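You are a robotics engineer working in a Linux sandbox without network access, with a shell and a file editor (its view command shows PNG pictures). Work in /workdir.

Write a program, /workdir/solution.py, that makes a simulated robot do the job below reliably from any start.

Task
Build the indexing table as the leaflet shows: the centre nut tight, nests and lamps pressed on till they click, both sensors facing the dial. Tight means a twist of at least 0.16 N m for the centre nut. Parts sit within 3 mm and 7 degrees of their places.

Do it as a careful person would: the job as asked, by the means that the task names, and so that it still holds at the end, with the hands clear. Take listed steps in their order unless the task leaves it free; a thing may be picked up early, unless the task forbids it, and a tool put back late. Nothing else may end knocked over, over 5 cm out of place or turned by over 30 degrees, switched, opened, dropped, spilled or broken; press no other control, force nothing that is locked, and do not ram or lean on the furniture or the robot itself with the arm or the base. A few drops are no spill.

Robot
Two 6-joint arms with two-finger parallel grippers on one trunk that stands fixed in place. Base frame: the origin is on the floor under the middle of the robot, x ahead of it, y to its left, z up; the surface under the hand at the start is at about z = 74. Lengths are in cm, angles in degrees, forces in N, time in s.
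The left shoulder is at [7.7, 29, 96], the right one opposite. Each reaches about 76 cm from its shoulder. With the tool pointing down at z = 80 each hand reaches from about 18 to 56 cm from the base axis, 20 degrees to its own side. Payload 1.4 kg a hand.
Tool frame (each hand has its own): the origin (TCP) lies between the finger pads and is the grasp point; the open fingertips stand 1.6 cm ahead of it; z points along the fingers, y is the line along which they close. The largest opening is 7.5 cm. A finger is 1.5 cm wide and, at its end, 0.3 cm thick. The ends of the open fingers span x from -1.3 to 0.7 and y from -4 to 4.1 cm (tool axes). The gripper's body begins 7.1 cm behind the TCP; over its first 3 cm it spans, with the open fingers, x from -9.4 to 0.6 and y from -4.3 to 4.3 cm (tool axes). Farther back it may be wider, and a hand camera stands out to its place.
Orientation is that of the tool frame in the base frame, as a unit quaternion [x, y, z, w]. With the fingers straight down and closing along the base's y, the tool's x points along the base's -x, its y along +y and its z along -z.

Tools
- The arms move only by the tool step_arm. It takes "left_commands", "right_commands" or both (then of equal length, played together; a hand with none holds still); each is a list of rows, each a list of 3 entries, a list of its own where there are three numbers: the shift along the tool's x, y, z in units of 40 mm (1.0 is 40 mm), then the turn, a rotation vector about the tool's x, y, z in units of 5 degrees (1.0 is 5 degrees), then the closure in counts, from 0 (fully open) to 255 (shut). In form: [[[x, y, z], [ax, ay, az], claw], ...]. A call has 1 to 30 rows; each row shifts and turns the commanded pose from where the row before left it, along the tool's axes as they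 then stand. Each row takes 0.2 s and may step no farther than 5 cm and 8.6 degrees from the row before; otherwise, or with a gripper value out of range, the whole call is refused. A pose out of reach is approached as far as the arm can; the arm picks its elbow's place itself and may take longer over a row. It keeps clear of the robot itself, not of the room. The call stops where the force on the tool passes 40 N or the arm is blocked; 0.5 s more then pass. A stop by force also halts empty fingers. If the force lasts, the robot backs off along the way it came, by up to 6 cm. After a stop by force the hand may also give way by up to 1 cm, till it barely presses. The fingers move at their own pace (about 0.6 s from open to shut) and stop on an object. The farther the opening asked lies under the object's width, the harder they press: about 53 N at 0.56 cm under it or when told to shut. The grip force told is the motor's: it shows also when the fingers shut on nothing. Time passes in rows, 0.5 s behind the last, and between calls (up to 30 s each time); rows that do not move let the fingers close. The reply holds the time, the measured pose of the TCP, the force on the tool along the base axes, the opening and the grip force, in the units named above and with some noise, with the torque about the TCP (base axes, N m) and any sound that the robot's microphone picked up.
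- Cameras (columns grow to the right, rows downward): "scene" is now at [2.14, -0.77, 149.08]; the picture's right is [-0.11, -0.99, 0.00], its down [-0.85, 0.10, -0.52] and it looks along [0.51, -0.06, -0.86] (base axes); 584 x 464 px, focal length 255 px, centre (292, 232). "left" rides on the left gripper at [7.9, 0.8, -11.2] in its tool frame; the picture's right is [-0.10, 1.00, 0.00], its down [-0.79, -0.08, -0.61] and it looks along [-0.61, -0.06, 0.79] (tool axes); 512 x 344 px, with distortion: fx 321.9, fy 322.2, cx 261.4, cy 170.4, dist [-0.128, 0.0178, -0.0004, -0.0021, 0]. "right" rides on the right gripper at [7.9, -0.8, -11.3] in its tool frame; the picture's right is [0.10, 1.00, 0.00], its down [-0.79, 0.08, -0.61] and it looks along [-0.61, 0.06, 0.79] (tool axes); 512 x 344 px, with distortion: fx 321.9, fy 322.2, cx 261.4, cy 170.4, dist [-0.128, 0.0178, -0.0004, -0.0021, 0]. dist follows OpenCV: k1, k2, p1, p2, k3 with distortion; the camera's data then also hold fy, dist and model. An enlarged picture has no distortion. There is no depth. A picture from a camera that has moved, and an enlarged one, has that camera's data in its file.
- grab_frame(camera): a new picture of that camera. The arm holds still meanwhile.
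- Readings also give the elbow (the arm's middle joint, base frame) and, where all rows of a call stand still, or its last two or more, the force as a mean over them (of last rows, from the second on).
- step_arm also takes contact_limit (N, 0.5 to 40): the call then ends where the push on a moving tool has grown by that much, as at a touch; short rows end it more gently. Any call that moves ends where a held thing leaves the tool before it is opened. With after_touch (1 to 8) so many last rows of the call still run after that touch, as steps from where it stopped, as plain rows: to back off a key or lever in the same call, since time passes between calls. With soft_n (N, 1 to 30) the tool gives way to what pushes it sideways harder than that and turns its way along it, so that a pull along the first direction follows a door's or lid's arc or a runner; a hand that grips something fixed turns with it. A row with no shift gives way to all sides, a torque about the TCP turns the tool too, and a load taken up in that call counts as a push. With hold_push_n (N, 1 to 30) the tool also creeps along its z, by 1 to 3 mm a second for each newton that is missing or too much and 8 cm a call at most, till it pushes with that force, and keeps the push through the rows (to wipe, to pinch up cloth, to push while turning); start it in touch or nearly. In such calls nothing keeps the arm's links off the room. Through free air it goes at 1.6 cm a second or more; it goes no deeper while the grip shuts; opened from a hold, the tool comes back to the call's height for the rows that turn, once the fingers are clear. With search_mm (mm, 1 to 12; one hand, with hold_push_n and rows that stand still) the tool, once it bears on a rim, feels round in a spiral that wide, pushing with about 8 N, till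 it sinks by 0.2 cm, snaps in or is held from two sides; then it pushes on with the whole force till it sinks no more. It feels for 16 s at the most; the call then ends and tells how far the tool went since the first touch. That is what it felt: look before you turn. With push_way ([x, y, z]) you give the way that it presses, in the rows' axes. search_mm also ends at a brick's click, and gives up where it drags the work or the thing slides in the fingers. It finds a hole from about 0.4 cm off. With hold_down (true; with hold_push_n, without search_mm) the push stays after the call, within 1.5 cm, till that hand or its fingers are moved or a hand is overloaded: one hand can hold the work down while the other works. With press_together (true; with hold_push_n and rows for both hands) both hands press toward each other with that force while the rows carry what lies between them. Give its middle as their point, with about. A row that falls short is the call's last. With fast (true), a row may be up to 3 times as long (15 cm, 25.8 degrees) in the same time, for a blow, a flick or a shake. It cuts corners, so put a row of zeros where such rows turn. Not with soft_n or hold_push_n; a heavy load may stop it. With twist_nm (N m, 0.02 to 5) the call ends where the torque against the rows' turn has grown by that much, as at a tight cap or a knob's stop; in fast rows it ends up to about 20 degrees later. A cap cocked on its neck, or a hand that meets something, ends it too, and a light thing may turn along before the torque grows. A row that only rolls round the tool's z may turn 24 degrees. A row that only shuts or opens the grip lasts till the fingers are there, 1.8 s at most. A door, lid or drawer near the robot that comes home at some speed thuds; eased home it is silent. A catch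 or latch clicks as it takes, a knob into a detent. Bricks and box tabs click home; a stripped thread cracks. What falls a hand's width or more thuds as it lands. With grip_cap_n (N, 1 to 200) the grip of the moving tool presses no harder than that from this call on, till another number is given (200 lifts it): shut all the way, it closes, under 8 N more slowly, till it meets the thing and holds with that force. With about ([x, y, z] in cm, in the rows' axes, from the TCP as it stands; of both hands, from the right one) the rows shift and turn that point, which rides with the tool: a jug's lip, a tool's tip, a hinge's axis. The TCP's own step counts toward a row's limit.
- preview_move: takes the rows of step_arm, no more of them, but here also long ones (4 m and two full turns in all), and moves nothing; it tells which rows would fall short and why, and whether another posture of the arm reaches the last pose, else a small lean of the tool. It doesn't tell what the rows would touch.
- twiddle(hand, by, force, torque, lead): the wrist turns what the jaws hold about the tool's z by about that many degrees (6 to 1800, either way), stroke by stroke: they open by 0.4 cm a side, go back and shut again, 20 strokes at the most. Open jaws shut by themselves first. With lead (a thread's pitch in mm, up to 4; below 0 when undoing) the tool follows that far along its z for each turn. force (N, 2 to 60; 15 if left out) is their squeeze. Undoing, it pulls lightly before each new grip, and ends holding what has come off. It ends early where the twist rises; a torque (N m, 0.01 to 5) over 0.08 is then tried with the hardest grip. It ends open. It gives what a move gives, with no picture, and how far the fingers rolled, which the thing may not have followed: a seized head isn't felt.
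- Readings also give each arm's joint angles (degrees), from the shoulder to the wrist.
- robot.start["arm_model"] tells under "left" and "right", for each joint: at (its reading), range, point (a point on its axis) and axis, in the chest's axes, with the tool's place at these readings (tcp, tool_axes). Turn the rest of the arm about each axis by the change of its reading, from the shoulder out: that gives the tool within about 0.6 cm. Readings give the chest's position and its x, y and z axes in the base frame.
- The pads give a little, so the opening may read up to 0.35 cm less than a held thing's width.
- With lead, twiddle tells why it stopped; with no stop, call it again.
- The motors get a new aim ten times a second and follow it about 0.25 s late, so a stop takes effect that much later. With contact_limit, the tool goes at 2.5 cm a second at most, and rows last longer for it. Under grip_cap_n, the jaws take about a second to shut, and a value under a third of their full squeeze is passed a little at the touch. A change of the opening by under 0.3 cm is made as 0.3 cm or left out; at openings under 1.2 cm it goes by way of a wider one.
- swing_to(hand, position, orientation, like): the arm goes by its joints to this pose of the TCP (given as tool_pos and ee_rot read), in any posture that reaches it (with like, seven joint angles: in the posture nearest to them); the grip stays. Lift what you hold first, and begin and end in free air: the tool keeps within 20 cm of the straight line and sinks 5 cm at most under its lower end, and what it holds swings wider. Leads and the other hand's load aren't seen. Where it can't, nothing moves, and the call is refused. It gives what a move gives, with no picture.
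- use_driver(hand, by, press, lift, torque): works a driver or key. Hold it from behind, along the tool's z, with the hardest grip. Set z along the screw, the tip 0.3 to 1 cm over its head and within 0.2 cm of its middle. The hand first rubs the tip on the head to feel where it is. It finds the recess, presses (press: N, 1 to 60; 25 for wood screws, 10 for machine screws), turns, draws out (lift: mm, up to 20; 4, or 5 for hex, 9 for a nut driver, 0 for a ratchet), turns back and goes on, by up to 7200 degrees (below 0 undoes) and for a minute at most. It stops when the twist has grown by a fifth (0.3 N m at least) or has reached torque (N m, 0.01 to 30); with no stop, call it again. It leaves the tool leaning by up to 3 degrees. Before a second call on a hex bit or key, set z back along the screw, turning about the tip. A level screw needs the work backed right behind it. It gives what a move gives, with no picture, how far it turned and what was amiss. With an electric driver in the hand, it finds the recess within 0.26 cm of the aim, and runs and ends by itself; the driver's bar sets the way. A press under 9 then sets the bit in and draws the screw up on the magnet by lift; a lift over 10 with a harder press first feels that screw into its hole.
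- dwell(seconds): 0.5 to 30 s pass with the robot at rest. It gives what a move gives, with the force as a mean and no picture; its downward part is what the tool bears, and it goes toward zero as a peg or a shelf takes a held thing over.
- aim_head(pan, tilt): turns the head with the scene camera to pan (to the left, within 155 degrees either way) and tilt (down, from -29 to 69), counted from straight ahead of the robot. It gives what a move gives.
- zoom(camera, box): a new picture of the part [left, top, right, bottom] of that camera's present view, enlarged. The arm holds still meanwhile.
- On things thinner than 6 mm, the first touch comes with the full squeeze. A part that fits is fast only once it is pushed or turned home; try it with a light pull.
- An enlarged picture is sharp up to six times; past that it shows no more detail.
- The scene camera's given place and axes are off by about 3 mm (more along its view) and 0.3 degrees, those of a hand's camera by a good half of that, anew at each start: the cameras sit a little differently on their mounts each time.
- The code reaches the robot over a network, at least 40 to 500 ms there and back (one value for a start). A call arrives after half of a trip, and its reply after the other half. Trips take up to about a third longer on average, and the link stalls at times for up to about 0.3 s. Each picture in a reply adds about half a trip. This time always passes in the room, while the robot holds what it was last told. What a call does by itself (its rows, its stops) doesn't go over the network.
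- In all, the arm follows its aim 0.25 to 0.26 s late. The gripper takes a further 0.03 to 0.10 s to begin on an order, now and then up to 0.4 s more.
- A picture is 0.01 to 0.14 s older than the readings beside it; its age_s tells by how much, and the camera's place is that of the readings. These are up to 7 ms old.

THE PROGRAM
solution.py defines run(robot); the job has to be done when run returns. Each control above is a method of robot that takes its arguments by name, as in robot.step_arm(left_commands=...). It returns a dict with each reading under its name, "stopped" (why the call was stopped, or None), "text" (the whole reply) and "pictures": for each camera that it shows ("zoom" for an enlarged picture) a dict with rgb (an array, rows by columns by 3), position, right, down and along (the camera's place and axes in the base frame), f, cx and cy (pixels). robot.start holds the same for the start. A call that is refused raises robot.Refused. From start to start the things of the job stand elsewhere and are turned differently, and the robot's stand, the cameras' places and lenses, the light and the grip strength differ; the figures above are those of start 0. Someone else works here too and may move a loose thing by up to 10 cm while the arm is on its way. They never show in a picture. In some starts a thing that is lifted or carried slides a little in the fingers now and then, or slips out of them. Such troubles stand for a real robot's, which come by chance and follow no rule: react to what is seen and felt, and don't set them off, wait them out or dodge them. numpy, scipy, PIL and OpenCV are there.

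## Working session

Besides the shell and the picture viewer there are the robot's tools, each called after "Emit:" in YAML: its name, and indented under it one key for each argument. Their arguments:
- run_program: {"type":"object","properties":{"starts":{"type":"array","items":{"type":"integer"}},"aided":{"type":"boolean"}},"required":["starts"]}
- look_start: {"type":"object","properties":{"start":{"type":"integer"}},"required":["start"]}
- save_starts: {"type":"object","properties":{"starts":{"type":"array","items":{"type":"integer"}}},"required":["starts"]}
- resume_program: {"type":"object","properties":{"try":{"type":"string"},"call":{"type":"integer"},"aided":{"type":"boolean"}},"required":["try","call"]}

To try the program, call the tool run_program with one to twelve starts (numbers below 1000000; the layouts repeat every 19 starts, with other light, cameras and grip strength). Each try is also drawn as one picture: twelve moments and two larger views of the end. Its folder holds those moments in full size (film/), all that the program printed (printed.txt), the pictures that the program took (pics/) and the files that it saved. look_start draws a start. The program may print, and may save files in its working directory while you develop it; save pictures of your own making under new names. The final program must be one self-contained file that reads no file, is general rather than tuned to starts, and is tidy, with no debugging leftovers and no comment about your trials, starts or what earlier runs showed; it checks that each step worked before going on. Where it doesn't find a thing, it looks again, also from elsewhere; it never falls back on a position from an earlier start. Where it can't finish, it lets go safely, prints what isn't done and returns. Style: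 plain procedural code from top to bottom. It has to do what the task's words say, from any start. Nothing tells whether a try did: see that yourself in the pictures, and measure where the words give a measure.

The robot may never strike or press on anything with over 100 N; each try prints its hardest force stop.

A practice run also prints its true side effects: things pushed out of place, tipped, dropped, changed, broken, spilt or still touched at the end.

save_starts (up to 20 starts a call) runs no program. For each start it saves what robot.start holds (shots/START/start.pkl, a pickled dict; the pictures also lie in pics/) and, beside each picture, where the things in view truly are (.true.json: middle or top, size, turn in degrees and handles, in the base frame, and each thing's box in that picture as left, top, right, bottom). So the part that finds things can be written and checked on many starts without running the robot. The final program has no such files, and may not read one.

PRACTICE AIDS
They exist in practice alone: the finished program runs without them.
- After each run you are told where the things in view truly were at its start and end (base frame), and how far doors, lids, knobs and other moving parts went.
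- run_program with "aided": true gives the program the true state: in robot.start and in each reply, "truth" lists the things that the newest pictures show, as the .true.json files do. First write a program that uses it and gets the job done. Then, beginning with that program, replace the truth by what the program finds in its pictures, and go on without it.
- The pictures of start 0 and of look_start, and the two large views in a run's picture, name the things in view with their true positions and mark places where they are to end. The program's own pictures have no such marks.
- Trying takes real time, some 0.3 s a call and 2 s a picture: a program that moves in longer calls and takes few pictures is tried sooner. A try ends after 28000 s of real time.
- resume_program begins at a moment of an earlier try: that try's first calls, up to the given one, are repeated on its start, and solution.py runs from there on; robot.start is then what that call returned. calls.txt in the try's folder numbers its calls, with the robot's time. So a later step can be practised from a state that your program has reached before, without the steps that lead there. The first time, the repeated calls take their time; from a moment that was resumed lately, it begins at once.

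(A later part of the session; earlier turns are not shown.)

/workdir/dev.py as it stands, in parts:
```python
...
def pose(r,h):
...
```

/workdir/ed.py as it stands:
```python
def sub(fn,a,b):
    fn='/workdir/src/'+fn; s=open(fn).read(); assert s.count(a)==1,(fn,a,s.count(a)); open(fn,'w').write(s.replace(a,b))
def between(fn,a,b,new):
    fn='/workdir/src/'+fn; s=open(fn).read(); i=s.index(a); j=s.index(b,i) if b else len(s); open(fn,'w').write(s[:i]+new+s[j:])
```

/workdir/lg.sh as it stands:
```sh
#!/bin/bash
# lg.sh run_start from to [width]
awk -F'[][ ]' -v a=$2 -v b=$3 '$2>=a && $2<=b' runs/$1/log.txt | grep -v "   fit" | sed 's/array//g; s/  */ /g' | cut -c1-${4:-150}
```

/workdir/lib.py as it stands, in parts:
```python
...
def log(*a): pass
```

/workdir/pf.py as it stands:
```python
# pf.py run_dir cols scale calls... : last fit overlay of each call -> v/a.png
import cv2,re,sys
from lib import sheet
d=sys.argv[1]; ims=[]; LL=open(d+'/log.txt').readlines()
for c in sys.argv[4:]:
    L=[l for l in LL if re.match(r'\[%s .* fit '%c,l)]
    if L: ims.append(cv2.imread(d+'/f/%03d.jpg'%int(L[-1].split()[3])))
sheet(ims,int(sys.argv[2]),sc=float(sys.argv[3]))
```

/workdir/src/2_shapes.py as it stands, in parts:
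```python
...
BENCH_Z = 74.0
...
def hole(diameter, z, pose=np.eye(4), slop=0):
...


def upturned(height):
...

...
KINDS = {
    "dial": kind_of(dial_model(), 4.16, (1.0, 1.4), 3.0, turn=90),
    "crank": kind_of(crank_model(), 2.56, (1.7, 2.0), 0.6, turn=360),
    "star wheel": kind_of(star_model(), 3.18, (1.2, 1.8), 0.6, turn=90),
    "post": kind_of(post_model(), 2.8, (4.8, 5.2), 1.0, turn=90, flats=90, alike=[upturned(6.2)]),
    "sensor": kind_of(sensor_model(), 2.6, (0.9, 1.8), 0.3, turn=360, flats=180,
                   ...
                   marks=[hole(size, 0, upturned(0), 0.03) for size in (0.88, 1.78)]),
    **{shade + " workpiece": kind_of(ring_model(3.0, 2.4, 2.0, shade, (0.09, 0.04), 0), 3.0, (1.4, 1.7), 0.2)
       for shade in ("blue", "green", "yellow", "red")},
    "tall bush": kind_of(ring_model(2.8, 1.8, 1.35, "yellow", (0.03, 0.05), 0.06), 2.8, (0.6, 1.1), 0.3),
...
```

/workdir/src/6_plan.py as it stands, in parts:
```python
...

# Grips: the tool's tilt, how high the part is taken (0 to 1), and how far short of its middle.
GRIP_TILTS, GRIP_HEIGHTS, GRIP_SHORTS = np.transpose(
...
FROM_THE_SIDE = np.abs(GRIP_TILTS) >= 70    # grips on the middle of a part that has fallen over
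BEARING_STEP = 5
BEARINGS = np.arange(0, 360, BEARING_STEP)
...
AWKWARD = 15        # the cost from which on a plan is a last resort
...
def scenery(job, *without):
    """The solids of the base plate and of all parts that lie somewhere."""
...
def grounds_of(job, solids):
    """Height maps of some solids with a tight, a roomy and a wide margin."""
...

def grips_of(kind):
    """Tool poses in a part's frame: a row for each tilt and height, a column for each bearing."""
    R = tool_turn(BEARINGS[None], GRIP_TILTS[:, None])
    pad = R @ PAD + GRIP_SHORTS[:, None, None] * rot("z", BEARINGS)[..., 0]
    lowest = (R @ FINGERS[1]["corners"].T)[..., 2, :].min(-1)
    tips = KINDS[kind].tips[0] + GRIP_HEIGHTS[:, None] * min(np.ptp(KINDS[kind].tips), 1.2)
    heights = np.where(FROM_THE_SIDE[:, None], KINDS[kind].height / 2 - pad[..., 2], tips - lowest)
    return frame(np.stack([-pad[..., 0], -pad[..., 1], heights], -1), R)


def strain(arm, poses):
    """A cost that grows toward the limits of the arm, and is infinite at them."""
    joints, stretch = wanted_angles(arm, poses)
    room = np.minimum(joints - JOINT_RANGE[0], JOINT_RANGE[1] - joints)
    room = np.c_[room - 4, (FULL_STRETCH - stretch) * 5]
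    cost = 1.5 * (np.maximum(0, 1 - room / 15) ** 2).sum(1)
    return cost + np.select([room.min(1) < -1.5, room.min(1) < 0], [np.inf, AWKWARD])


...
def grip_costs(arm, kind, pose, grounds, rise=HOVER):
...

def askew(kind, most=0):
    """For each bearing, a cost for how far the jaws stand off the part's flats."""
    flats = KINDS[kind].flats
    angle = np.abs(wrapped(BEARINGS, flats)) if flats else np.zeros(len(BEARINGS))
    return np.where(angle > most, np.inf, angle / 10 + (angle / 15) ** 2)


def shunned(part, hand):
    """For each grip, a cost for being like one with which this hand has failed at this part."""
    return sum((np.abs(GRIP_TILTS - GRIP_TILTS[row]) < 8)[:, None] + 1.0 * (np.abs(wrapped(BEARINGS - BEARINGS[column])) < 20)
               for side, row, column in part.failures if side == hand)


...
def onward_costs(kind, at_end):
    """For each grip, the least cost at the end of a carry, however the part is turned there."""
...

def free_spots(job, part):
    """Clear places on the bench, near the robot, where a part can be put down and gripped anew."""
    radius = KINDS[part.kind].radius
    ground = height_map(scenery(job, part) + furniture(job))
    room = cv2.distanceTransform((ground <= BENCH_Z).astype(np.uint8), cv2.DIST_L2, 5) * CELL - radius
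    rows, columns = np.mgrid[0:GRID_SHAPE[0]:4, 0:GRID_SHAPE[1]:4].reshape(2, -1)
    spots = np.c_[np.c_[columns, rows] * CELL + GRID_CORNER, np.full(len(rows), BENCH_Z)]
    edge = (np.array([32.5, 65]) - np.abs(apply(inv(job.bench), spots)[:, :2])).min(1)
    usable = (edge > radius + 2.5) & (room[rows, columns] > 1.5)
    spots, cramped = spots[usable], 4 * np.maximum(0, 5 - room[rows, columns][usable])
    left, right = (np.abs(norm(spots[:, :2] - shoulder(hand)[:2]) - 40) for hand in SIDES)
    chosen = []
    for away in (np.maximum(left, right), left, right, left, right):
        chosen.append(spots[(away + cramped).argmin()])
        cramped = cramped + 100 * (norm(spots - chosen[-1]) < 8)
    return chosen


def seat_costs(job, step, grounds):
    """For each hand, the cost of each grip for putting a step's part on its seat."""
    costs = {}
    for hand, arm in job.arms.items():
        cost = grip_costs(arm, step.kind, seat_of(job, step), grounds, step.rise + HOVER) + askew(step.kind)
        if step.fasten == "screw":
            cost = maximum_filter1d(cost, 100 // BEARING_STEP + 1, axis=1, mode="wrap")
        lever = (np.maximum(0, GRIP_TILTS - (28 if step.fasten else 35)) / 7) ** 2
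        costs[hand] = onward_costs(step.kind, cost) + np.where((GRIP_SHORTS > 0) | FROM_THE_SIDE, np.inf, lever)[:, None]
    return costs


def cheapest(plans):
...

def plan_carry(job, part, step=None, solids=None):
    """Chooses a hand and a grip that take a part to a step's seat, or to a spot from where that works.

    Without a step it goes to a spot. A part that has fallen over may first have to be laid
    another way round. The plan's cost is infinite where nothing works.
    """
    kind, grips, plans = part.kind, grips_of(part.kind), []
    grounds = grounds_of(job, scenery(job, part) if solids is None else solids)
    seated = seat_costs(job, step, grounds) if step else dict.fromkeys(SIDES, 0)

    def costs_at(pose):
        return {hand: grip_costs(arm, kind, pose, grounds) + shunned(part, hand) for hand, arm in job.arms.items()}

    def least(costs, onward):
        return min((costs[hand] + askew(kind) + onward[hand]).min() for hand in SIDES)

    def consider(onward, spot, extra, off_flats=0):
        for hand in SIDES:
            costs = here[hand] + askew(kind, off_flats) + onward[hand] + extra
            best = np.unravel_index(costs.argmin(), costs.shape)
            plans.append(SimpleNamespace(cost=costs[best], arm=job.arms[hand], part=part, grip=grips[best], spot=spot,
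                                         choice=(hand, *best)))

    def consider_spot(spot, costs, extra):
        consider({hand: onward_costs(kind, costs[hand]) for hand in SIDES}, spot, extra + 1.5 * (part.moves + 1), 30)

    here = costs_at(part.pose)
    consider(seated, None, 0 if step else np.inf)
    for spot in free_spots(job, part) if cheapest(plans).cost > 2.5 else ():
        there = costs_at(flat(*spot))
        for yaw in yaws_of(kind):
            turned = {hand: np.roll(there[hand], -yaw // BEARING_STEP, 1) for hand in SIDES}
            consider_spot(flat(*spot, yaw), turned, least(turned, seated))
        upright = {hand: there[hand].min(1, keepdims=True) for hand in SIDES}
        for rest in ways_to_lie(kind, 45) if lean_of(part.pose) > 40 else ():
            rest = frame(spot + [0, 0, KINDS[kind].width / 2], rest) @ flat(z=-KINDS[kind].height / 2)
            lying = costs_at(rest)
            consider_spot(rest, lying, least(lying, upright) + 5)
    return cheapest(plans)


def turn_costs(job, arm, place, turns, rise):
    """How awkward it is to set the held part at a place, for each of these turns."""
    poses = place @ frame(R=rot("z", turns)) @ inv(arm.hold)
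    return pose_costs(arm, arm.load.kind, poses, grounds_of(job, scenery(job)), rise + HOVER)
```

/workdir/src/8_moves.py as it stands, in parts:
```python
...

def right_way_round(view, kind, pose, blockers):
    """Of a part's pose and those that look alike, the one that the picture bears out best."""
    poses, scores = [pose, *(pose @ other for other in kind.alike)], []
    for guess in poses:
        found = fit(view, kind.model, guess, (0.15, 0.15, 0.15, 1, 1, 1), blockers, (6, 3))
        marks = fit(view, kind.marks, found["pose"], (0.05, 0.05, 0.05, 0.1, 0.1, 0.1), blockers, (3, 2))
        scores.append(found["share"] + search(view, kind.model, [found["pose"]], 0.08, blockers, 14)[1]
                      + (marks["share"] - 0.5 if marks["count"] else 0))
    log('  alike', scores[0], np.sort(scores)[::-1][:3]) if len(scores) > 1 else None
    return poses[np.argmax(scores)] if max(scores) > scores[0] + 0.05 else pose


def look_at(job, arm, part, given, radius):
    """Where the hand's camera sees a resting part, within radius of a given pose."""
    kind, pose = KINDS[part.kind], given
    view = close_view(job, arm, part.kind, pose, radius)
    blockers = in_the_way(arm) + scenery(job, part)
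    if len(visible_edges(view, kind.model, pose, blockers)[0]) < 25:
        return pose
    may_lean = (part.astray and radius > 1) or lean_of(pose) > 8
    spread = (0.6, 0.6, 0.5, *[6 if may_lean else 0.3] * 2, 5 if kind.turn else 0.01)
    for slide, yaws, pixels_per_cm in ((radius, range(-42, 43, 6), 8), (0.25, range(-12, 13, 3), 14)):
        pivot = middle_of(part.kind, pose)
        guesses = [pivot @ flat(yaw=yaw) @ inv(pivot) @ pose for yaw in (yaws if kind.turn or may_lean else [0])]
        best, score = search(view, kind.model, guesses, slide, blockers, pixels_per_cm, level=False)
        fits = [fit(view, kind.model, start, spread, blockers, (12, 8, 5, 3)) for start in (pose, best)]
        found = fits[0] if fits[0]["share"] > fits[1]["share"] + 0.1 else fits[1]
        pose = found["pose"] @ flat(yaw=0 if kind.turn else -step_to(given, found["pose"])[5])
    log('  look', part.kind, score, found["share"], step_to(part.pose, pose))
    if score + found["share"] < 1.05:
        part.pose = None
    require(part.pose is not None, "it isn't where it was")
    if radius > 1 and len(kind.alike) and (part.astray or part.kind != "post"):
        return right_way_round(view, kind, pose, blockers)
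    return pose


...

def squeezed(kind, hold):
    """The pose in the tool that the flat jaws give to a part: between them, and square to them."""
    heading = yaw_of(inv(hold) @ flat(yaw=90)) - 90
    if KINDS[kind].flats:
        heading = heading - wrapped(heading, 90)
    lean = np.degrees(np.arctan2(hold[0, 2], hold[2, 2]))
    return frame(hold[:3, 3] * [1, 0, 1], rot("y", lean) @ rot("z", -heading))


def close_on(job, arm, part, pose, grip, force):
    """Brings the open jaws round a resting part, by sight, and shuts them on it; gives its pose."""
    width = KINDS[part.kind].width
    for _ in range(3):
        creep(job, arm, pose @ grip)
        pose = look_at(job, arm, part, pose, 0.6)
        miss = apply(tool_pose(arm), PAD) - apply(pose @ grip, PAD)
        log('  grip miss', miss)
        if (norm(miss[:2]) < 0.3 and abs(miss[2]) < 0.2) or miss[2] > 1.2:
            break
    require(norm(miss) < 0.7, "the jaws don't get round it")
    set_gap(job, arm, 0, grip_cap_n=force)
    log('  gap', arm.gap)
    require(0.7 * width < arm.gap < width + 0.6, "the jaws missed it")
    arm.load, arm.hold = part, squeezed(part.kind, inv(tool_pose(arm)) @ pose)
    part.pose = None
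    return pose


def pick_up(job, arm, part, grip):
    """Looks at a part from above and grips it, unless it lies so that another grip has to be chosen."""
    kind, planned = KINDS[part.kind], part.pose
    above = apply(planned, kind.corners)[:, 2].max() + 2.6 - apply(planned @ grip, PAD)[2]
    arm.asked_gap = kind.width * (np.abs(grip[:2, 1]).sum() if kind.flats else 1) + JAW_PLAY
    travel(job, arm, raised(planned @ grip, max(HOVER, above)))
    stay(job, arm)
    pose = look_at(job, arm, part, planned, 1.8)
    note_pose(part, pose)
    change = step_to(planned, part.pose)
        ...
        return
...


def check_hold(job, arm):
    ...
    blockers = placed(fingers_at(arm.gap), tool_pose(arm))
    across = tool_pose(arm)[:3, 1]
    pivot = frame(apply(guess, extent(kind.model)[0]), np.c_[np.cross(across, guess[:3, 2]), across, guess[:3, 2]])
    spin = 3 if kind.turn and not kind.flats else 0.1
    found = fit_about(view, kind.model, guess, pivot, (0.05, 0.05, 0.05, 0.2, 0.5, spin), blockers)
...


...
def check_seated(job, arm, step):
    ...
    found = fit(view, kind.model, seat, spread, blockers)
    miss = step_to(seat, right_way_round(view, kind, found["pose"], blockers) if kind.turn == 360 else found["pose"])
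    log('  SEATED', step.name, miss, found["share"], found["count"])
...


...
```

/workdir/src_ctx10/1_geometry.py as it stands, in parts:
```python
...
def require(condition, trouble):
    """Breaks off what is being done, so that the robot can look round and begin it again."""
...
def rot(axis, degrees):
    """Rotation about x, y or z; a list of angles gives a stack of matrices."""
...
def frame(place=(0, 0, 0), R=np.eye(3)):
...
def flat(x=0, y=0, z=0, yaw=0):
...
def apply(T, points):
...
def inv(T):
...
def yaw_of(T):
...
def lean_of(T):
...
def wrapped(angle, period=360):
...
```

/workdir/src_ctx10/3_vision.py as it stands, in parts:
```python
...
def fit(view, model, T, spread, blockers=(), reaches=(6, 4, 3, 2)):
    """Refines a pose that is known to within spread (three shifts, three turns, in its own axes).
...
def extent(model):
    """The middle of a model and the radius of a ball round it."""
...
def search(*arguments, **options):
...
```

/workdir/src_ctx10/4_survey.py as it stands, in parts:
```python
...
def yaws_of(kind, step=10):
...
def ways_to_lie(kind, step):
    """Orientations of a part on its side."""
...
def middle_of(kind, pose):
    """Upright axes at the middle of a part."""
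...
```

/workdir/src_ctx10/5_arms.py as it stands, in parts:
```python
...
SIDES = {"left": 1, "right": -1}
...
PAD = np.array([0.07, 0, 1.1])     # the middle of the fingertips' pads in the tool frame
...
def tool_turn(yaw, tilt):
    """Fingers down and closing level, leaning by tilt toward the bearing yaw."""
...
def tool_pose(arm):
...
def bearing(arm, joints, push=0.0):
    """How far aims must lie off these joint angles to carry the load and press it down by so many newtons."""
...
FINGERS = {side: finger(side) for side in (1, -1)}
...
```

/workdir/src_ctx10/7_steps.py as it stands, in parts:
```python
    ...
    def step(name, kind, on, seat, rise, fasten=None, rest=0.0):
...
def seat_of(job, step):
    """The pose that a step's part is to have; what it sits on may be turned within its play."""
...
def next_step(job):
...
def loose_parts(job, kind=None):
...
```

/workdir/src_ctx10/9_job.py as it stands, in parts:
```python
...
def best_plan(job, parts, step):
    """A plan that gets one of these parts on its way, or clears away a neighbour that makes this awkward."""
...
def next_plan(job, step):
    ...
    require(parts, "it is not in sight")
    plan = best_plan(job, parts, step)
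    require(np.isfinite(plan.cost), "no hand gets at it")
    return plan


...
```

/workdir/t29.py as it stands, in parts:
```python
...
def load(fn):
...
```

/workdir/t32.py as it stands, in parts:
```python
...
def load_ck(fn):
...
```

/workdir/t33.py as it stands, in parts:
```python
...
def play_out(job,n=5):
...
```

```bash
cd /workdir && python3 t42.py 3 0.7 036_start49:788 036_start49:1149 036_start49:1181 036_start49:823 036_start44:848 036_start44:1266; grep -E "^\[(76[0-9]|77[0-9]) .*look" runs/036_start49/log.txt
```

```text
[761 1136]   look blue workpiece 0.816 0.824 [ 0.08  0.06 -0.09  0.55  0.56  0.  ]
[763 1137]   look blue workpiece 0.886 0.791 [ 0.2   0.07 -0.14  1.12 -4.13  0.01]
[771 1145]   look blue workpiece 0.855 0.721 [ 0.36  0.33 -0.07  9.23 -8.54 -0.54]
```

View /workdir/v/a.png

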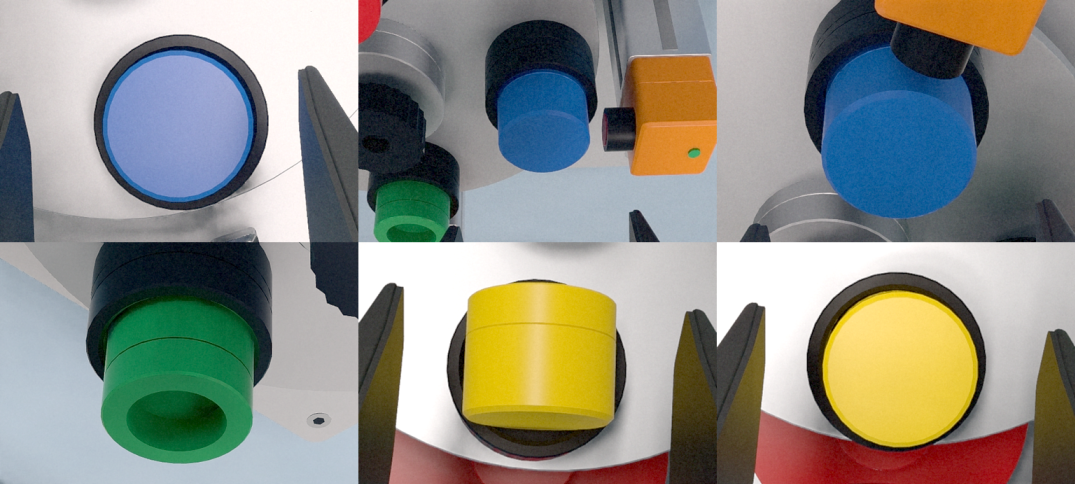

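```bash
cd /workdir; grep -hE "DROP|TROUBLE|SURVEY \[\(|FAILED|CARRY nest|SEATED nest" runs/036_start46/log.txt | sed 's/array//g; s/  */ /g' | cut -c1-130 | awk -F'[][ ]' '$2>600 && $2<1100'; python3 pf.py runs/036_start46 3 0.7 944 945 958
```

```text
[608 1109] CARRY nest -> nest for blue right tilt 30.0 short 0.0 cost 0.97 from [ 52.73 -33.87 73.99] lean 0
[632 1151] DROP nest [50.56 -1.76 87.2 ]
[635 1155] TROUBLE nest for blue it slipped out of the fingers (injected)
[651 1165] SURVEY [('nest', ([49.3 , -2.17, 81.6 ]), True)]
[651 1165] CARRY nest -> nest for blue left tilt 25.0 short 0.0 cost 0.626 from [49.3 -2.17 81.6 ] lean 0
[654 1183] CARRY nest -> nest for blue left tilt 25.0 short 0.0 cost 0.618 from [49.45 -2.07 81.5 ] lean 0
[657 1188] CARRY nest -> nest for blue left tilt 25.0 short 0.0 cost 0.664 from [49.35 -2.15 81.47] lean 0
[661 1195] CARRY nest -> nest for blue left tilt 25.0 short 0.0 cost 0.616 from [49.4 -2.1 81.51] lean 0
[696 1242] TROUBLE nest for blue the jaws don't get round it
[712 1254] CARRY nest -> nest for blue right tilt 30.0 short 0.0 cost 0.97 from [ 54.24 -21.95 73.99] lean 0
[731 1292] DROP nest [45.63 7.65 83.94]
[734 1296] TROUBLE nest for blue it slipped out of the fingers (injected)
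[751 1308] SURVEY [('nest', ([44.62, 6.58, 81.55]), True)]
[751 1308] CARRY nest -> nest for blue left tilt 10.0 short 0.0 cost 0.2 from [44.62 6.58 81.55] lean 1
[755 1325] CARRY nest -> nest for blue left tilt 0.0 short 0.0 cost 0.303 from [44.36 6.73 81.99] lean 11
[759 1333] CARRY nest -> nest for blue left tilt 0.0 short 0.0 cost 0.634 from [44.34 6.6 82. ] lean 13
[799 1386] TROUBLE nest for blue the jaws don't get round it
[815 1396] CARRY nest -> nest for blue left tilt 20.0 short 0.0 cost 1.143 from [44.5 6.52 81.99] lean 13
[850 1468] SEATED nest for blue [ 0.01 0.01 -0.02 0.15 -0.1 -0. ] 1.0 46
[850 1468] CARRY nest -> nest for green right tilt 30.0 short 0.0 cost 0.984 from [ 31.84 -27.86 73.99] lean 0
[884 1532] SEATED nest for green [ 0.03 0.02 -0.03 -0.12 -0.04 -0. ] 1.0 46
[884 1532] CARRY nest -> nest for yellow right tilt 20.0 short 0.0 cost 0.995 from [ 43.44 -18.96 73.99] lean 0
[903 1564] DROP nest [45.18 -4.74 85.81]
[906 1568] TROUBLE nest for yellow it slipped out of the fingers (injected)
[922 1578] SURVEY [('nest', ([ 48.06, -21.24, 74. ]), False)]
[922 1578] CARRY nest -> nest for yellow right tilt 30.0 short 0.0 cost 2.171 from [ 48.06 -21.24 74. ] lean 0
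[1026 1800] TROUBLE nest for yellow it doesn't go on
[1054 1833] SURVEY [('nest', ([50.65, -1.91, 81.58]), True)]
[1054 1833] CARRY nest -> nest for yellow left tilt 30.0 short 0.0 cost 1.571 from [31.09 -0.27 74. ] lean 0
```

View /workdir/v/a.png

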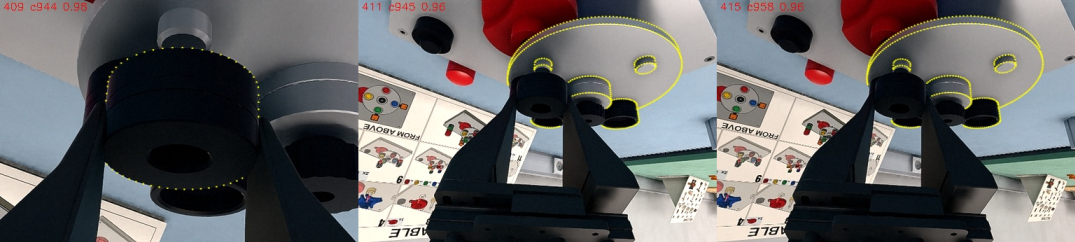

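```bash
cd /workdir && ./lg.sh 036_start46 662 696 130; ./lg.sh 036_start46 760 799 130 | grep -v alike; ./lg.sh 036_start46 1400 1436 130
```

```text
[665 1202] look nest 0.987 0.932 [-0.02 -0.13 -0.01 -0.31 -0.08 -6. ]
[667 1204] look nest 1.179 0.977 [-0.03 0. -0.02 0.05 0.01 9. ]
[678 1218] look nest 1.105 0.956 [ -0.05 0.07 0.08 0.42 0.11 -33. ]
[678 1218] grip miss [-0.08 -0.07 -0.2 ]
[687 1230] look nest 1.124 1.0 [ -0.06 -0.01 0.04 -0.38 -0.28 -72. ]
[687 1230] grip miss [0.03 0.16 0.29]
[696 1242] look nest 0.917 0.977 [ -0.17 0.08 0.01 0.82 0.24 -54. ]
[696 1242] grip miss [-1.13 -0.33 0.44]
[696 1242] TROUBLE nest for blue the jaws don't get round it
[762 1340] look nest 1.199 1.0 [ 0.03 0.02 0.01 -0. 0.01 -2.93]
[764 1342] look nest 1.177 1.0 [ -0.03 -0.06 0. 0.16 -0.05 -29.26]
[781 1364] look nest 1.226 1.0 [ -0.15 -0.15 -0.06 0.97 0.81 -17.57]
[781 1364] grip miss [0.38 0.13 0.8 ]
[790 1375] look nest 1.171 1.0 [ 0.02 -0.08 -0.13 0.53 0.82 -26.34]
[790 1375] grip miss [ 0.03 -0.28 0.73]
[799 1386] look nest 1.217 1.0 [ -0.05 -0.16 -0.1 0.57 0.9 -32.19]
[799 1386] grip miss [ 0.26 -0.03 0.8 ]
[799 1386] TROUBLE nest for blue the jaws don't get round it
[1401 2534] look nest 1.022 1.0 [-0.01 -0.02 -0.04 -0.19 0.23 39. ]
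[1418 2557] look nest 0.655 0.98 [ 0.09 0.19 -0.21 2.23 1.93 74.98]
[1418 2557] grip miss [-2.1 -1.04 0.43]
[1427 2568] look nest 0.584 1.0 [ 0.45 0.81 -0.15 3. 1.06 110.93]
[1427 2568] grip miss [-1.58 -1.51 -0.05]
[1436 2580] look nest 0.484 0.982 [ 0.55 0.36 -0.24 3.96 0.06 140.87]
[1436 2580] grip miss [-1.45 -1.59 0.1 ]
[1436 2580] TROUBLE nest for yellow the jaws don't get round it
```

```bash
cd /workdir && python3 - <<'E'
from ed import *
sub('2_shapes.py','''3.0, (1.4, 1.7), 0.2)
       for shade''','''3.0, (1.4, 1.7), 0.2,
                                     alike=[upturned(2.4)], marks=[hole(2.0, 2.4)])
       for shade''')
between('8_moves.py','def right_way_round(','def look_at(','''def right_way_round(view, name, pose, blockers):
    """Of a part's pose and those that look alike, the one that the picture bears out best."""
    kind = KINDS[name]
    if not len(kind.alike) or (name == "post" and lean_of(pose) < 40):
        return pose
    poses, scores = [pose, *(pose @ other for other in kind.alike)], []
    for guess in poses:
        found = fit(view, kind.model, guess, (0.15, 0.15, 0.15, 1, 1, 1), blockers, (6, 3))
        marks = fit(view, kind.marks, found["pose"], (0.05, 0.05, 0.05, 0.1, 0.1, 0.1), blockers, (3, 2))
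        scores.append(found["share"] + search(view, kind.model, [found["pose"]], 0.08, blockers, 14)[1]
                      + (marks["share"] - 0.5 if marks["count"] else 0))
    log('  alike', scores[0], np.sort(scores)[::-1][:3])
    return poses[np.argmax(scores)] if max(scores) > scores[0] + 0.05 else pose


''')
sub('8_moves.py','''    if radius > 1 and len(kind.alike) and (part.astray or part.kind != "post"):
        return right_way_round(view, kind, pose, blockers)
    return pose
''','''    return right_way_round(view, part.kind, pose, blockers) if radius > 1 else pose
''')
sub('8_moves.py','''right_way_round(view, kind, found["pose"], blockers) if kind.turn == 360 else found["pose"])''',
 '''found["pose"] if step.fasten else right_way_round(view, step.kind, found["pose"], blockers))''')
between('8_moves.py','def squeezed(','def close_on(','''def squeezed(kind, hold):
    """The pose in the tool that the flat jaws give to a part: between them, and square to them."""
    across, middle = hold[1, :3], flat(z=KINDS[kind].height / 2)
    square = across * (np.abs(across) == np.abs(across).max() if KINDS[kind].flats else [1, 1, 0])
    hold = hold @ middle @ frame(R=Rotation.align_vectors([across], [square])[0].as_matrix())
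    return flat(y=-hold[1, 3]) @ hold @ inv(middle)


''')
sub('8_moves.py','np.abs(grip[:2, 1]).sum()','np.abs(grip[:3, 1]).sum()')
sub('8_moves.py','''    across = tool_pose(arm)[:3, 1]
    pivot = frame(apply(guess, extent(kind.model)[0]), np.c_[np.cross(across, guess[:3, 2]), across, guess[:3, 2]])
''','''    pivot = middle_of(arm.load.kind, guess) @ flat(yaw=yaw_of(tool_pose(arm) @ flat(yaw=90)) - 90)
''')
between('6_plan.py','# Grips: the tool','BEARING_STEP =','''# Grips: the tool's tilt and roll, how high the part is taken (0 to 1), and how far short of its middle.
GRIP_TILTS, GRIP_ROLLS, GRIP_HEIGHTS, GRIP_SHORTS = np.transpose(
    [(tilt, 0, height, 0) for tilt in np.r_[-40, -35, -30:0:10, 0:30:5, 30:45:2.5, 45:56:5] for height in (0, 0.5, 1)]
    + [(tilt, 0, height, short) for tilt in np.r_[42:67:1.5]
       for height, short in ((0.5, 0), (1, 0), (0.5, 0.3), (1, 0.3), (0.5, 0.6), (1, 0.6), (0.5, 0.9), (1, 0.9), (1, 1.2))]
    + [(way * tilt, 0, height, 0) for tilt in range(70, 171, 10) for way in (1, -1) for height in range(1 + (tilt > 110))]
    + [(90, roll, 0, 0) for roll in (90, -90)])
FROM_THE_SIDE = np.abs(GRIP_TILTS) >= 70    # grips for a part that has fallen over
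''')
between('6_plan.py','def grips_of(','def strain(','''def grips_of(kind):
    """Tool poses in a part's frame: a row for each grip, a column for each bearing."""
    R = tool_turn(BEARINGS[None], GRIP_TILTS[:, None]) @ rot("z", GRIP_ROLLS[:, None])
    pad = R @ PAD + GRIP_SHORTS[:, None, None] * rot("z", BEARINGS)[..., 0]
    lowest = (R @ FINGERS[1]["corners"].T)[..., 2, :].min(-1)
    tips = KINDS[kind].tips[0] + GRIP_HEIGHTS[:, None] * min(np.ptp(KINDS[kind].tips), 1.2)
    sides = KINDS[kind].height * (0.5 - 0.25 * GRIP_HEIGHTS[:, None])
    heights = np.where(FROM_THE_SIDE[:, None], sides - pad[..., 2], tips - lowest)
    return frame(np.stack([-pad[..., 0], -pad[..., 1], heights], -1), R)


''')
between('6_plan.py','def askew(','def shunned(','''def askew(kind, most=0):
    """For each grip, a cost for how far the jaws stand off the part's flats; a sensor's ends are flats too."""
    flats = KINDS[kind].flats
    angle = np.abs(wrapped(BEARINGS, flats)) if flats else np.zeros(len(BEARINGS))
    cost = np.where(angle > most, np.inf, angle / 10 + (angle / 15) ** 2)
    return np.where(GRIP_ROLLS[:, None] == 0, cost, 0 if kind == "sensor" else np.inf)


''')
sub('6_plan.py','''def free_spots(job, part):''','''def from_the_edge(job, points):
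    return (np.array([32.5, 65]) - np.abs(apply(inv(job.bench), points)[..., :2])).min(-1)


def free_spots(job, part):''')
sub('6_plan.py','''    edge = (np.array([32.5, 65]) - np.abs(apply(inv(job.bench), spots)[:, :2])).min(1)
    usable = (edge > radius + 2.5) &''','''    usable = (from_the_edge(job, spots) > radius + 2.5) &''')
between('6_plan.py','def plan_carry(','def turn_costs(','''def plan_carry(job, part, step=None, solids=None):
    """Chooses a hand and a grip that take a part to a step's seat, or to a spot from where that works.

    Without a step it goes to a spot. A part that has fallen over is stood on the bench first, and
    may before that have to be laid another way round. The plan's cost is infinite where nothing works.
    """
    kind, grips, plans, fallen = part.kind, grips_of(part.kind), [], lean_of(part.pose) > 40
    grounds = grounds_of(job, scenery(job, part) if solids is None else solids)
    seated = seat_costs(job, step, grounds) if step else dict.fromkeys(SIDES, 0)

    def costs_at(pose):
        return {hand: grip_costs(arm, kind, pose, grounds) + shunned(part, hand) for hand, arm in job.arms.items()}

    def least(costs, onward):
        return min((costs[hand] + askew(kind) + onward[hand]).min() for hand in SIDES)

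    def consider(onward, spot, extra, off_flats=0):
        for hand in SIDES:
            costs = here[hand] + askew(kind, off_flats) + onward[hand] + extra
            best = np.unravel_index(costs.argmin(), costs.shape)
            plans.append(SimpleNamespace(cost=costs[best], arm=job.arms[hand], part=part, grip=grips[best], spot=spot,
                                         choice=(hand, *best)))

    def consider_spot(spot, costs, extra):
        extra += 1.5 * (part.moves + 1) + 0.3 * max(0, 8 - from_the_edge(job, spot[:3, 3]))
        consider({hand: onward_costs(kind, costs[hand]) for hand in SIDES}, spot, extra, 30)

    here = costs_at(part.pose)
    consider(seated, None, 0 if step and not fallen else np.inf)
    for spot in free_spots(job, part) if cheapest(plans).cost > 2.5 else ():
        there = costs_at(flat(*spot))
        for yaw in yaws_of(kind):
            turned = {hand: np.roll(there[hand], -yaw // BEARING_STEP, 1) for hand in SIDES}
            consider_spot(flat(*spot, yaw), turned, least(turned, seated))
        upright = {hand: there[hand].min(1, keepdims=True) for hand in SIDES}
        for rest in ways_to_lie(kind, 45) if fallen else ():
            rest = frame(spot + [0, 0, KINDS[kind].width / 2], rest) @ flat(z=-KINDS[kind].height / 2)
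            if apply(rest, KINDS[kind].corners)[:, 2].min() > BENCH_Z - 0.3:
                lying = costs_at(rest)
                consider_spot(rest, lying, least(lying, upright) + 5)
        if lean_of(part.pose) > 140:
            rest = flat(*spot) @ upturned(KINDS[kind].height)
            consider_spot(rest, costs_at(rest), 2 * AWKWARD)
    return cheapest(plans)


''')
sub('9_job.py','''    plan = best_plan(job, parts, step)
    require(np.isfinite''','''    plan = best_plan(job, [part for part in parts if part.astray] or parts, step)
    require(np.isfinite''')
E
cat > t47.py <<'E'
from t33 import *
for run in ('035_start20','035_start73'):
  for ck,kind,h in (('nest_for_red','nest',1.92),):
    job=load_ck(f'runs/{run}/ck_{ck}.pkl'); p=loose_parts(job,kind)[0]; p.pose=p.pose@upturned(h); p.astray=True
    print(run,kind,p.pose[:3,3]); play_out(job)
job=load_ck(f'runs/035_start20/ck_red_workpiece.pkl'); p=loose_parts(job,'red workpiece')[0]; p.pose=seat_of(job,next_step(job))@upturned(2.4); p.astray=True
print('wp in nest'); play_out(job)
for yaw in (0,70,140,250):
    job=load_ck(f'runs/035_start20/ck_left_sensor.pkl'); p=loose_parts(job,'sensor')[0]; p.pose=flat(50,35,75.3,yaw)@frame(R=rot('x',90))@flat(z=-1.35); p.astray=True
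    print('sensor on side',yaw); play_out(job)
E
time python3 t47.py
```

```text
035_start20 nest [60.84  1.83 75.92]
  38s nest right tilt -140.0 h 1.0 short 0.0 cost 37.6 -> [ 43.   -15.    75.92] axis [ 0.  0. -1.]
  40s nest left tilt -130.0 h 0.0 short 0.0 cost 17.2 -> [38.68 53.32 75.9 ] axis [-0.71  0.71  0.  ]
  4s nest left tilt 50.0 h 0.0 short 0.0 cost 9.1 -> [38. 54. 74.] axis [0. 0. 1.]
  0s nest left tilt 0.0 h 0.0 short 0.0 cost 0.0 -> seat
035_start73 nest [70.21  0.38 75.92]
  FAIL no hand gets at it
wp in nest
  42s red workpiece right tilt -120.0 h 1.0 short 0.0 cost 15.1 -> [ 45.  -40.2  75.5] axis [0. 1. 0.]
  4s red workpiece right tilt -40.0 h 0.0 short 0.0 cost 7.8 -> [ 46. -30.  74.] axis [0. 0. 1.]
  1s red workpiece right tilt 25.0 h 0.0 short 0.0 cost 0.6 -> seat
sensor on side 0
  FAIL no hand gets at it
sensor on side 70
  FAIL no hand gets at it
sensor on side 140
  30s sensor left tilt 90.0 h 0.0 short 0.0 cost 16.2 -> [38.98 54.98 75.3 ] axis [-0.71 -0.71  0.  ]
  7s sensor left tilt -35.0 h 0.0 short 0.0 cost 8.5 -> [38. 54. 74.] axis [0. 0. 1.]
  0s sensor left tilt 0.0 h 0.0 short 0.0 cost 0.6 -> seat
sensor on side 250
  FAIL no hand gets at it
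real	5m6.418s
user	10m8.910s
sys	0m0.211s
```

```bash
cd /workdir && python3 - <<'E'
from ed import *
between('6_plan.py','''        upright = {hand: there''','''    return cheapest(plans)


def turn_costs''','''        rests = rests_at(part, spot) if fallen else []
        lying = [costs_at(rest) for rest in rests]
        to_stand = [least(costs, {hand: there[hand].min(1, keepdims=True) for hand in SIDES}) + 5 for costs in lying]
        by_way_of = {hand: np.min([onward_costs(kind, costs[hand]) + extra + 5 for costs, extra in zip(lying, to_stand)]
                                  or [np.inf], 0) for hand in SIDES}
        for rest, costs, extra in zip(rests, lying, to_stand):
            consider_spot(rest, costs, min(extra, least(costs, by_way_of)))
''')
sub('6_plan.py','''def seat_costs(''','''def rests_at(part, spot):
    """The poses in which a part that has fallen over can be laid on a spot."""
    kind = KINDS[part.kind]
    rests = [frame(spot + [0, 0, kind.width / 2], R) @ flat(z=-kind.height / 2) for R in ways_to_lie(part.kind, 45)]
    if lean_of(part.pose) > 140:
        rests += [flat(*spot, yaw) @ upturned(kind.height) for yaw in yaws_of(part.kind, 45)]
    return [rest for rest in rests if apply(rest, kind.corners)[:, 2].min() > BENCH_Z - 0.3]


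def seat_costs(''')
E
cat > t47.py <<'E'
from t33 import *
job=load_ck(f'runs/035_start20/ck_nest_for_red.pkl'); p=loose_parts(job,'nest')[0]; p.pose=p.pose@upturned(1.92); p.astray=True; play_out(job)
for yaw,R in ((0,rot('x',90)),(70,rot('x',90)),(250,rot('x',-90)),(100,rot('x',180))):
    job=load_ck(f'runs/035_start20/ck_left_sensor.pkl'); p=loose_parts(job,'sensor')[0]; p.pose=flat(50,35,75.3,yaw)@frame(R=R)@flat(z=-1.35); p.astray=True
    print('sensor on side',yaw); play_out(job,6)
E
time python3 t47.py
```

```text
  42s nest right tilt -140.0 h 1.0 short 0.0 cost 29.4 -> [ 40.   -51.    75.92] axis [ 0.  0. -1.]
  42s nest right tilt -130.0 h 0.0 short 0.0 cost 20.0 -> [ 39.32 -51.68  75.9 ] axis [0.71 0.71 0.  ]
  4s nest right tilt 57.0 h 0.5 short 0.0 cost 11.3 -> [ 43. -15.  74.] axis [0. 0. 1.]
  0s nest right tilt 25.0 h 0.0 short 0.0 cost 0.6 -> seat
sensor on side 0
  31s sensor left tilt 90.0 h 0.0 short 0.0 cost 20.6 -> [37.02 53.02 75.3 ] axis [0.71 0.71 0.  ]
  32s sensor left tilt 90.0 h 0.0 short 0.0 cost 17.1 -> [37.02 54.98 75.3 ] axis [ 0.71 -0.71  0.  ]
  8s sensor left tilt 55.0 h 0.0 short 0.0 cost 9.4 -> [38. 54. 74.] axis [0. 0. 1.]
  0s sensor left tilt 0.0 h 0.0 short 0.0 cost 0.6 -> seat
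sensor on side 70
  34s sensor left tilt 90.0 h 0.0 short 0.0 cost 20.6 -> [37.02 53.02 75.3 ] axis [0.71 0.71 0.  ]
  33s sensor left tilt 90.0 h 0.0 short 0.0 cost 17.1 -> [37.02 54.98 75.3 ] axis [ 0.71 -0.71  0.  ]
  8s sensor left tilt 55.0 h 0.0 short 0.0 cost 9.4 -> [38. 54. 74.] axis [0. 0. 1.]
  0s sensor left tilt 0.0 h 0.0 short 0.0 cost 0.6 -> seat
sensor on side 250
  30s sensor left tilt 90.0 h 0.0 short 0.0 cost 20.6 -> [37.02 53.02 75.3 ] axis [0.71 0.71 0.  ]
  28s sensor left tilt 90.0 h 0.0 short 0.0 cost 17.1 -> [38.98 53.02 75.3 ] axis [-0.71  0.71  0.  ]
  8s sensor left tilt 55.0 h 0.0 short 0.0 cost 9.4 -> [38. 54. 74.] axis [0. 0. 1.]
  0s sensor left tilt 0.0 h 0.0 short 0.0 cost 0.6 -> seat
sensor on side 100
  39s sensor left tilt 140.0 h 1.0 short 0.0 cost 17.0 -> [37.02 54.98 75.3 ] axis [ 0.71 -0.71  0.  ]
  6s sensor left tilt 55.0 h 0.0 short 0.0 cost 7.9 -> [38. 54. 74.] axis [0. 0. 1.]
  0s sensor left tilt 0.0 h 0.0 short 0.0 cost 0.6 -> seat
real	5m45.561s
user	11m25.188s
sys	0m0.361s
```

```bash
cd /workdir && cat > t45.py <<'E'
from lib import *
import lib,re,sys
S=[]
lib.log=lambda *a:S.append(a)
def views(run,name,tag):
    L=open(f'/workdir/runs/{run}/log.txt').readlines(); first=False
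    for i,l in enumerate(L):
        if 'CARRY' in l: first=True
        m=re.search(r'\]   %s (\w+ %s)'%(tag,name),l)
        if m and (first or tag=='SEATED'):
            first=False
            fs=[x for x in L[max(0,i-4):i] if ' fit ' in x]
            if not fs: continue
            p=pickle.load(open(f'/workdir/runs/{run}/f/%03d.pkl'%int(fs[-1].split()[3]),'rb'))
            yield int(l[1:].split()[0]),m[1],dict(p['view'],rgb=cv2.imdecode(p['rgb'],1).astype(np.float32)),p['pose'],p['blockers']
for tag in ('look','SEATED'):
    rows=[]
    for d in sorted(glob.glob('runs/03[56]_start*')):
        run=d.split('/')[1]
        for c,name,view,pose,bl in views(run,'workpiece',tag):
            p=right_way_round(view,name,pose,bl); a=S[-1]; best=a[2][0] if a[2][0]!=a[1] else a[2][1]
            rows.append((a[1]-best,run,c,name,a[1],lean_of(pose)))
    rows.sort(); print(tag,len(rows),np.percentile([r[0] for r in rows],[25,50]))
    for r in rows[:(22 if tag=='look' else 12)]: print('   %.2f %s %d %s %.2f lean %.0f'%r)
E
python3 t45.py
```

```text
look 104 [0.4  0.46]
   -0.51 036_start49 761 blue workpiece 1.51 lean 89
   -0.50 036_start44 822 yellow workpiece 0.87 lean 91
   -0.48 036_start44 1238 yellow workpiece 1.55 lean 87
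   -0.48 036_start48 1030 green workpiece 0.74 lean 86
   -0.42 036_start49 1306 blue workpiece 0.98 lean 19
   -0.42 036_start49 1416 blue workpiece 1.59 lean 0
   -0.41 036_start49 1309 blue workpiece 1.06 lean 24
   -0.38 036_start49 1152 blue workpiece 1.09 lean 17
   -0.36 036_start49 1212 blue workpiece 1.01 lean 15
   -0.31 036_start49 1228 blue workpiece 1.26 lean 24
   -0.28 036_start49 1231 blue workpiece 1.43 lean 29
   -0.28 036_start49 1196 blue workpiece 0.99 lean 17
   -0.28 036_start49 1234 blue workpiece 0.69 lean 33
   -0.23 036_start49 1250 blue workpiece 1.32 lean 20
   -0.22 036_start49 1149 blue workpiece 0.97 lean 20
   -0.20 036_start49 1450 blue workpiece 0.93 lean 20
   -0.13 036_start44 785 yellow workpiece 1.44 lean 96
   -0.06 036_start44 790 yellow workpiece 1.36 lean 99
   0.02 036_start44 795 yellow workpiece 1.47 lean 101
   0.23 036_start48 817 yellow workpiece 2.34 lean 0
   0.30 035_start26 604 yellow workpiece 2.39 lean 0
   0.34 035_start28 910 yellow workpiece 2.52 lean 0
SEATED 78 [0.31 0.4 ]
   -0.61 036_start49 788 blue workpiece 1.18 lean 0
   -0.59 036_start49 1291 blue workpiece 1.16 lean 0
   -0.54 036_start44 1266 yellow workpiece 1.30 lean 0
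   -0.49 036_start49 1181 blue workpiece 1.26 lean 0
   -0.22 036_start44 848 yellow workpiece 0.91 lean 0
   0.07 035_start24 626 yellow workpiece 1.96 lean 0
   0.19 035_start34 731 yellow workpiece 2.08 lean 0
   0.22 036_start40 1000 yellow workpiece 2.10 lean 0
   0.25 036_start56 722 yellow workpiece 2.23 lean 1
   0.25 035_start73 817 yellow workpiece 2.25 lean 1
   0.28 035_start24 567 blue workpiece 2.23 lean 1
   0.29 036_start50 925 blue workpiece 2.32 lean 0
```

```bash
cd /workdir && python3 - <<'E'
from ed import *
sub('8_moves.py','''scores[0] + 0.05 else pose''','''scores[0] + (0.15 if kind.marks else 0.05) else pose''')
E
./lg.sh 036_start44 790 848 140; python3 pf.py runs/036_start44 4 0.55 795 804 812 822 824 833 839 848
```

```text
[790 1051] look yellow workpiece 0.848 0.512 [ -0.13 -0.21 -0.08 -19.12 3.77 -2.71]
[790 1051] REPLAN [ -0.13 -0.21 -0.08 -19.12 3.77 -2.71]
[790 1051] CARRY yellow workpiece -> (([ 38.85, -53.15]), 90) right tilt 100.0 short 0.0 cost 12.347 from [ 45.46 -20.07 79.73] lean 99
[795 1059] look yellow workpiece 0.877 0.643 [-0.15 -0.25 -0.08 -5.47 2.13 -0.53]
[797 1060] look yellow workpiece 0.86 0.627 [ 0.08 -0.09 -0.02 -8.38 -0.72 -1.15]
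[808 1070] look yellow workpiece 0.868 0.702 [ 0.13 -0.25 0.08 -14.16 -1.07 -2.25]
[808 1070] grip miss [-0.14 -0.01 0.11]
[809 1072] gap 2.95
[809 1072] turn cost 0.069
[812 1079] hold [ 0. 0.01 0.01 0. -0.04 0. ] 0.705 loose [ 0.05 0.02 0.06 0.04 -0.17 -0. ] 0.797 
[813 1081] sink 0.0 [ 0.12 -0.14 0.06 -0.04 -0.14 -0.36]
[814 1083] sink -1.0 [ 0.17 -0.01 0.04 -0.26 -0.12 -0.14]
[817 1086] CARRY yellow workpiece -> yellow workpiece right tilt -40.0 short 0.0 cost 4.07 from [ 38.79 -53.15 75.34] lean 90
[822 1099] look yellow workpiece 0.693 0.464 [-0.03 -0.08 -0.25 1.53 1.65 -0.07]
[824 1100] look yellow workpiece 0.591 0.464 [-0.02 0.13 -0.36 2.55 1.28 0.05]
[831 1106] look yellow workpiece 0.62 0.596 [ 0.09 -0.09 -0.46 -5.91 1.89 -0.39]
[831 1106] grip miss [-0.13 -0.02 0.2 ]
[832 1108] gap 2.88
[832 1108] turn cost 2.836
[838 1120] hold [-0.01 0.01 0. 0. -0.05 -0. ] 0.472 loose [ 0.68 0.15 0.03 2.95 -15.68 0. ] 0.532 
[839 1120] carrier dial [ 0.01 0. 0. -0.02 -0.02 0.22] 0.952 459 yaw -0.271
[841 1124] hover 0 [-0.03 -0.04 1.38 0.01 0.05 -0.19]
[842 1126] sink 0.25 [-0.24 0.1 -0.18 0.01 0.9 0.12]
[843 1129] sink -0.2 [-0.18 0.06 -0.34 -0.22 0.61 0.12]
[843 1129] HOME yellow workpiece 0 [-0.18 0.06 -0.34 -0.22 0.61 0.12]
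[843 1129] dial turned -0.179
[847 1132] carrier dial [ 0. -0.01 0.02 -0.05 -0.03 -0.03] 0.891 631 yaw -0.299
[848 1132] SEATED yellow workpiece [-0.01 -0.05 -0.02 0.06 -0.12 -0. ] 0.64 86
[848 1132] checkpoint red_workpiece call 848
[848 1132] CARRY red workpiece -> red workpiece right tilt 0.0 short 0.0 cost 0.0 from [ 49.41 -43.88 73.99] lean 0
```

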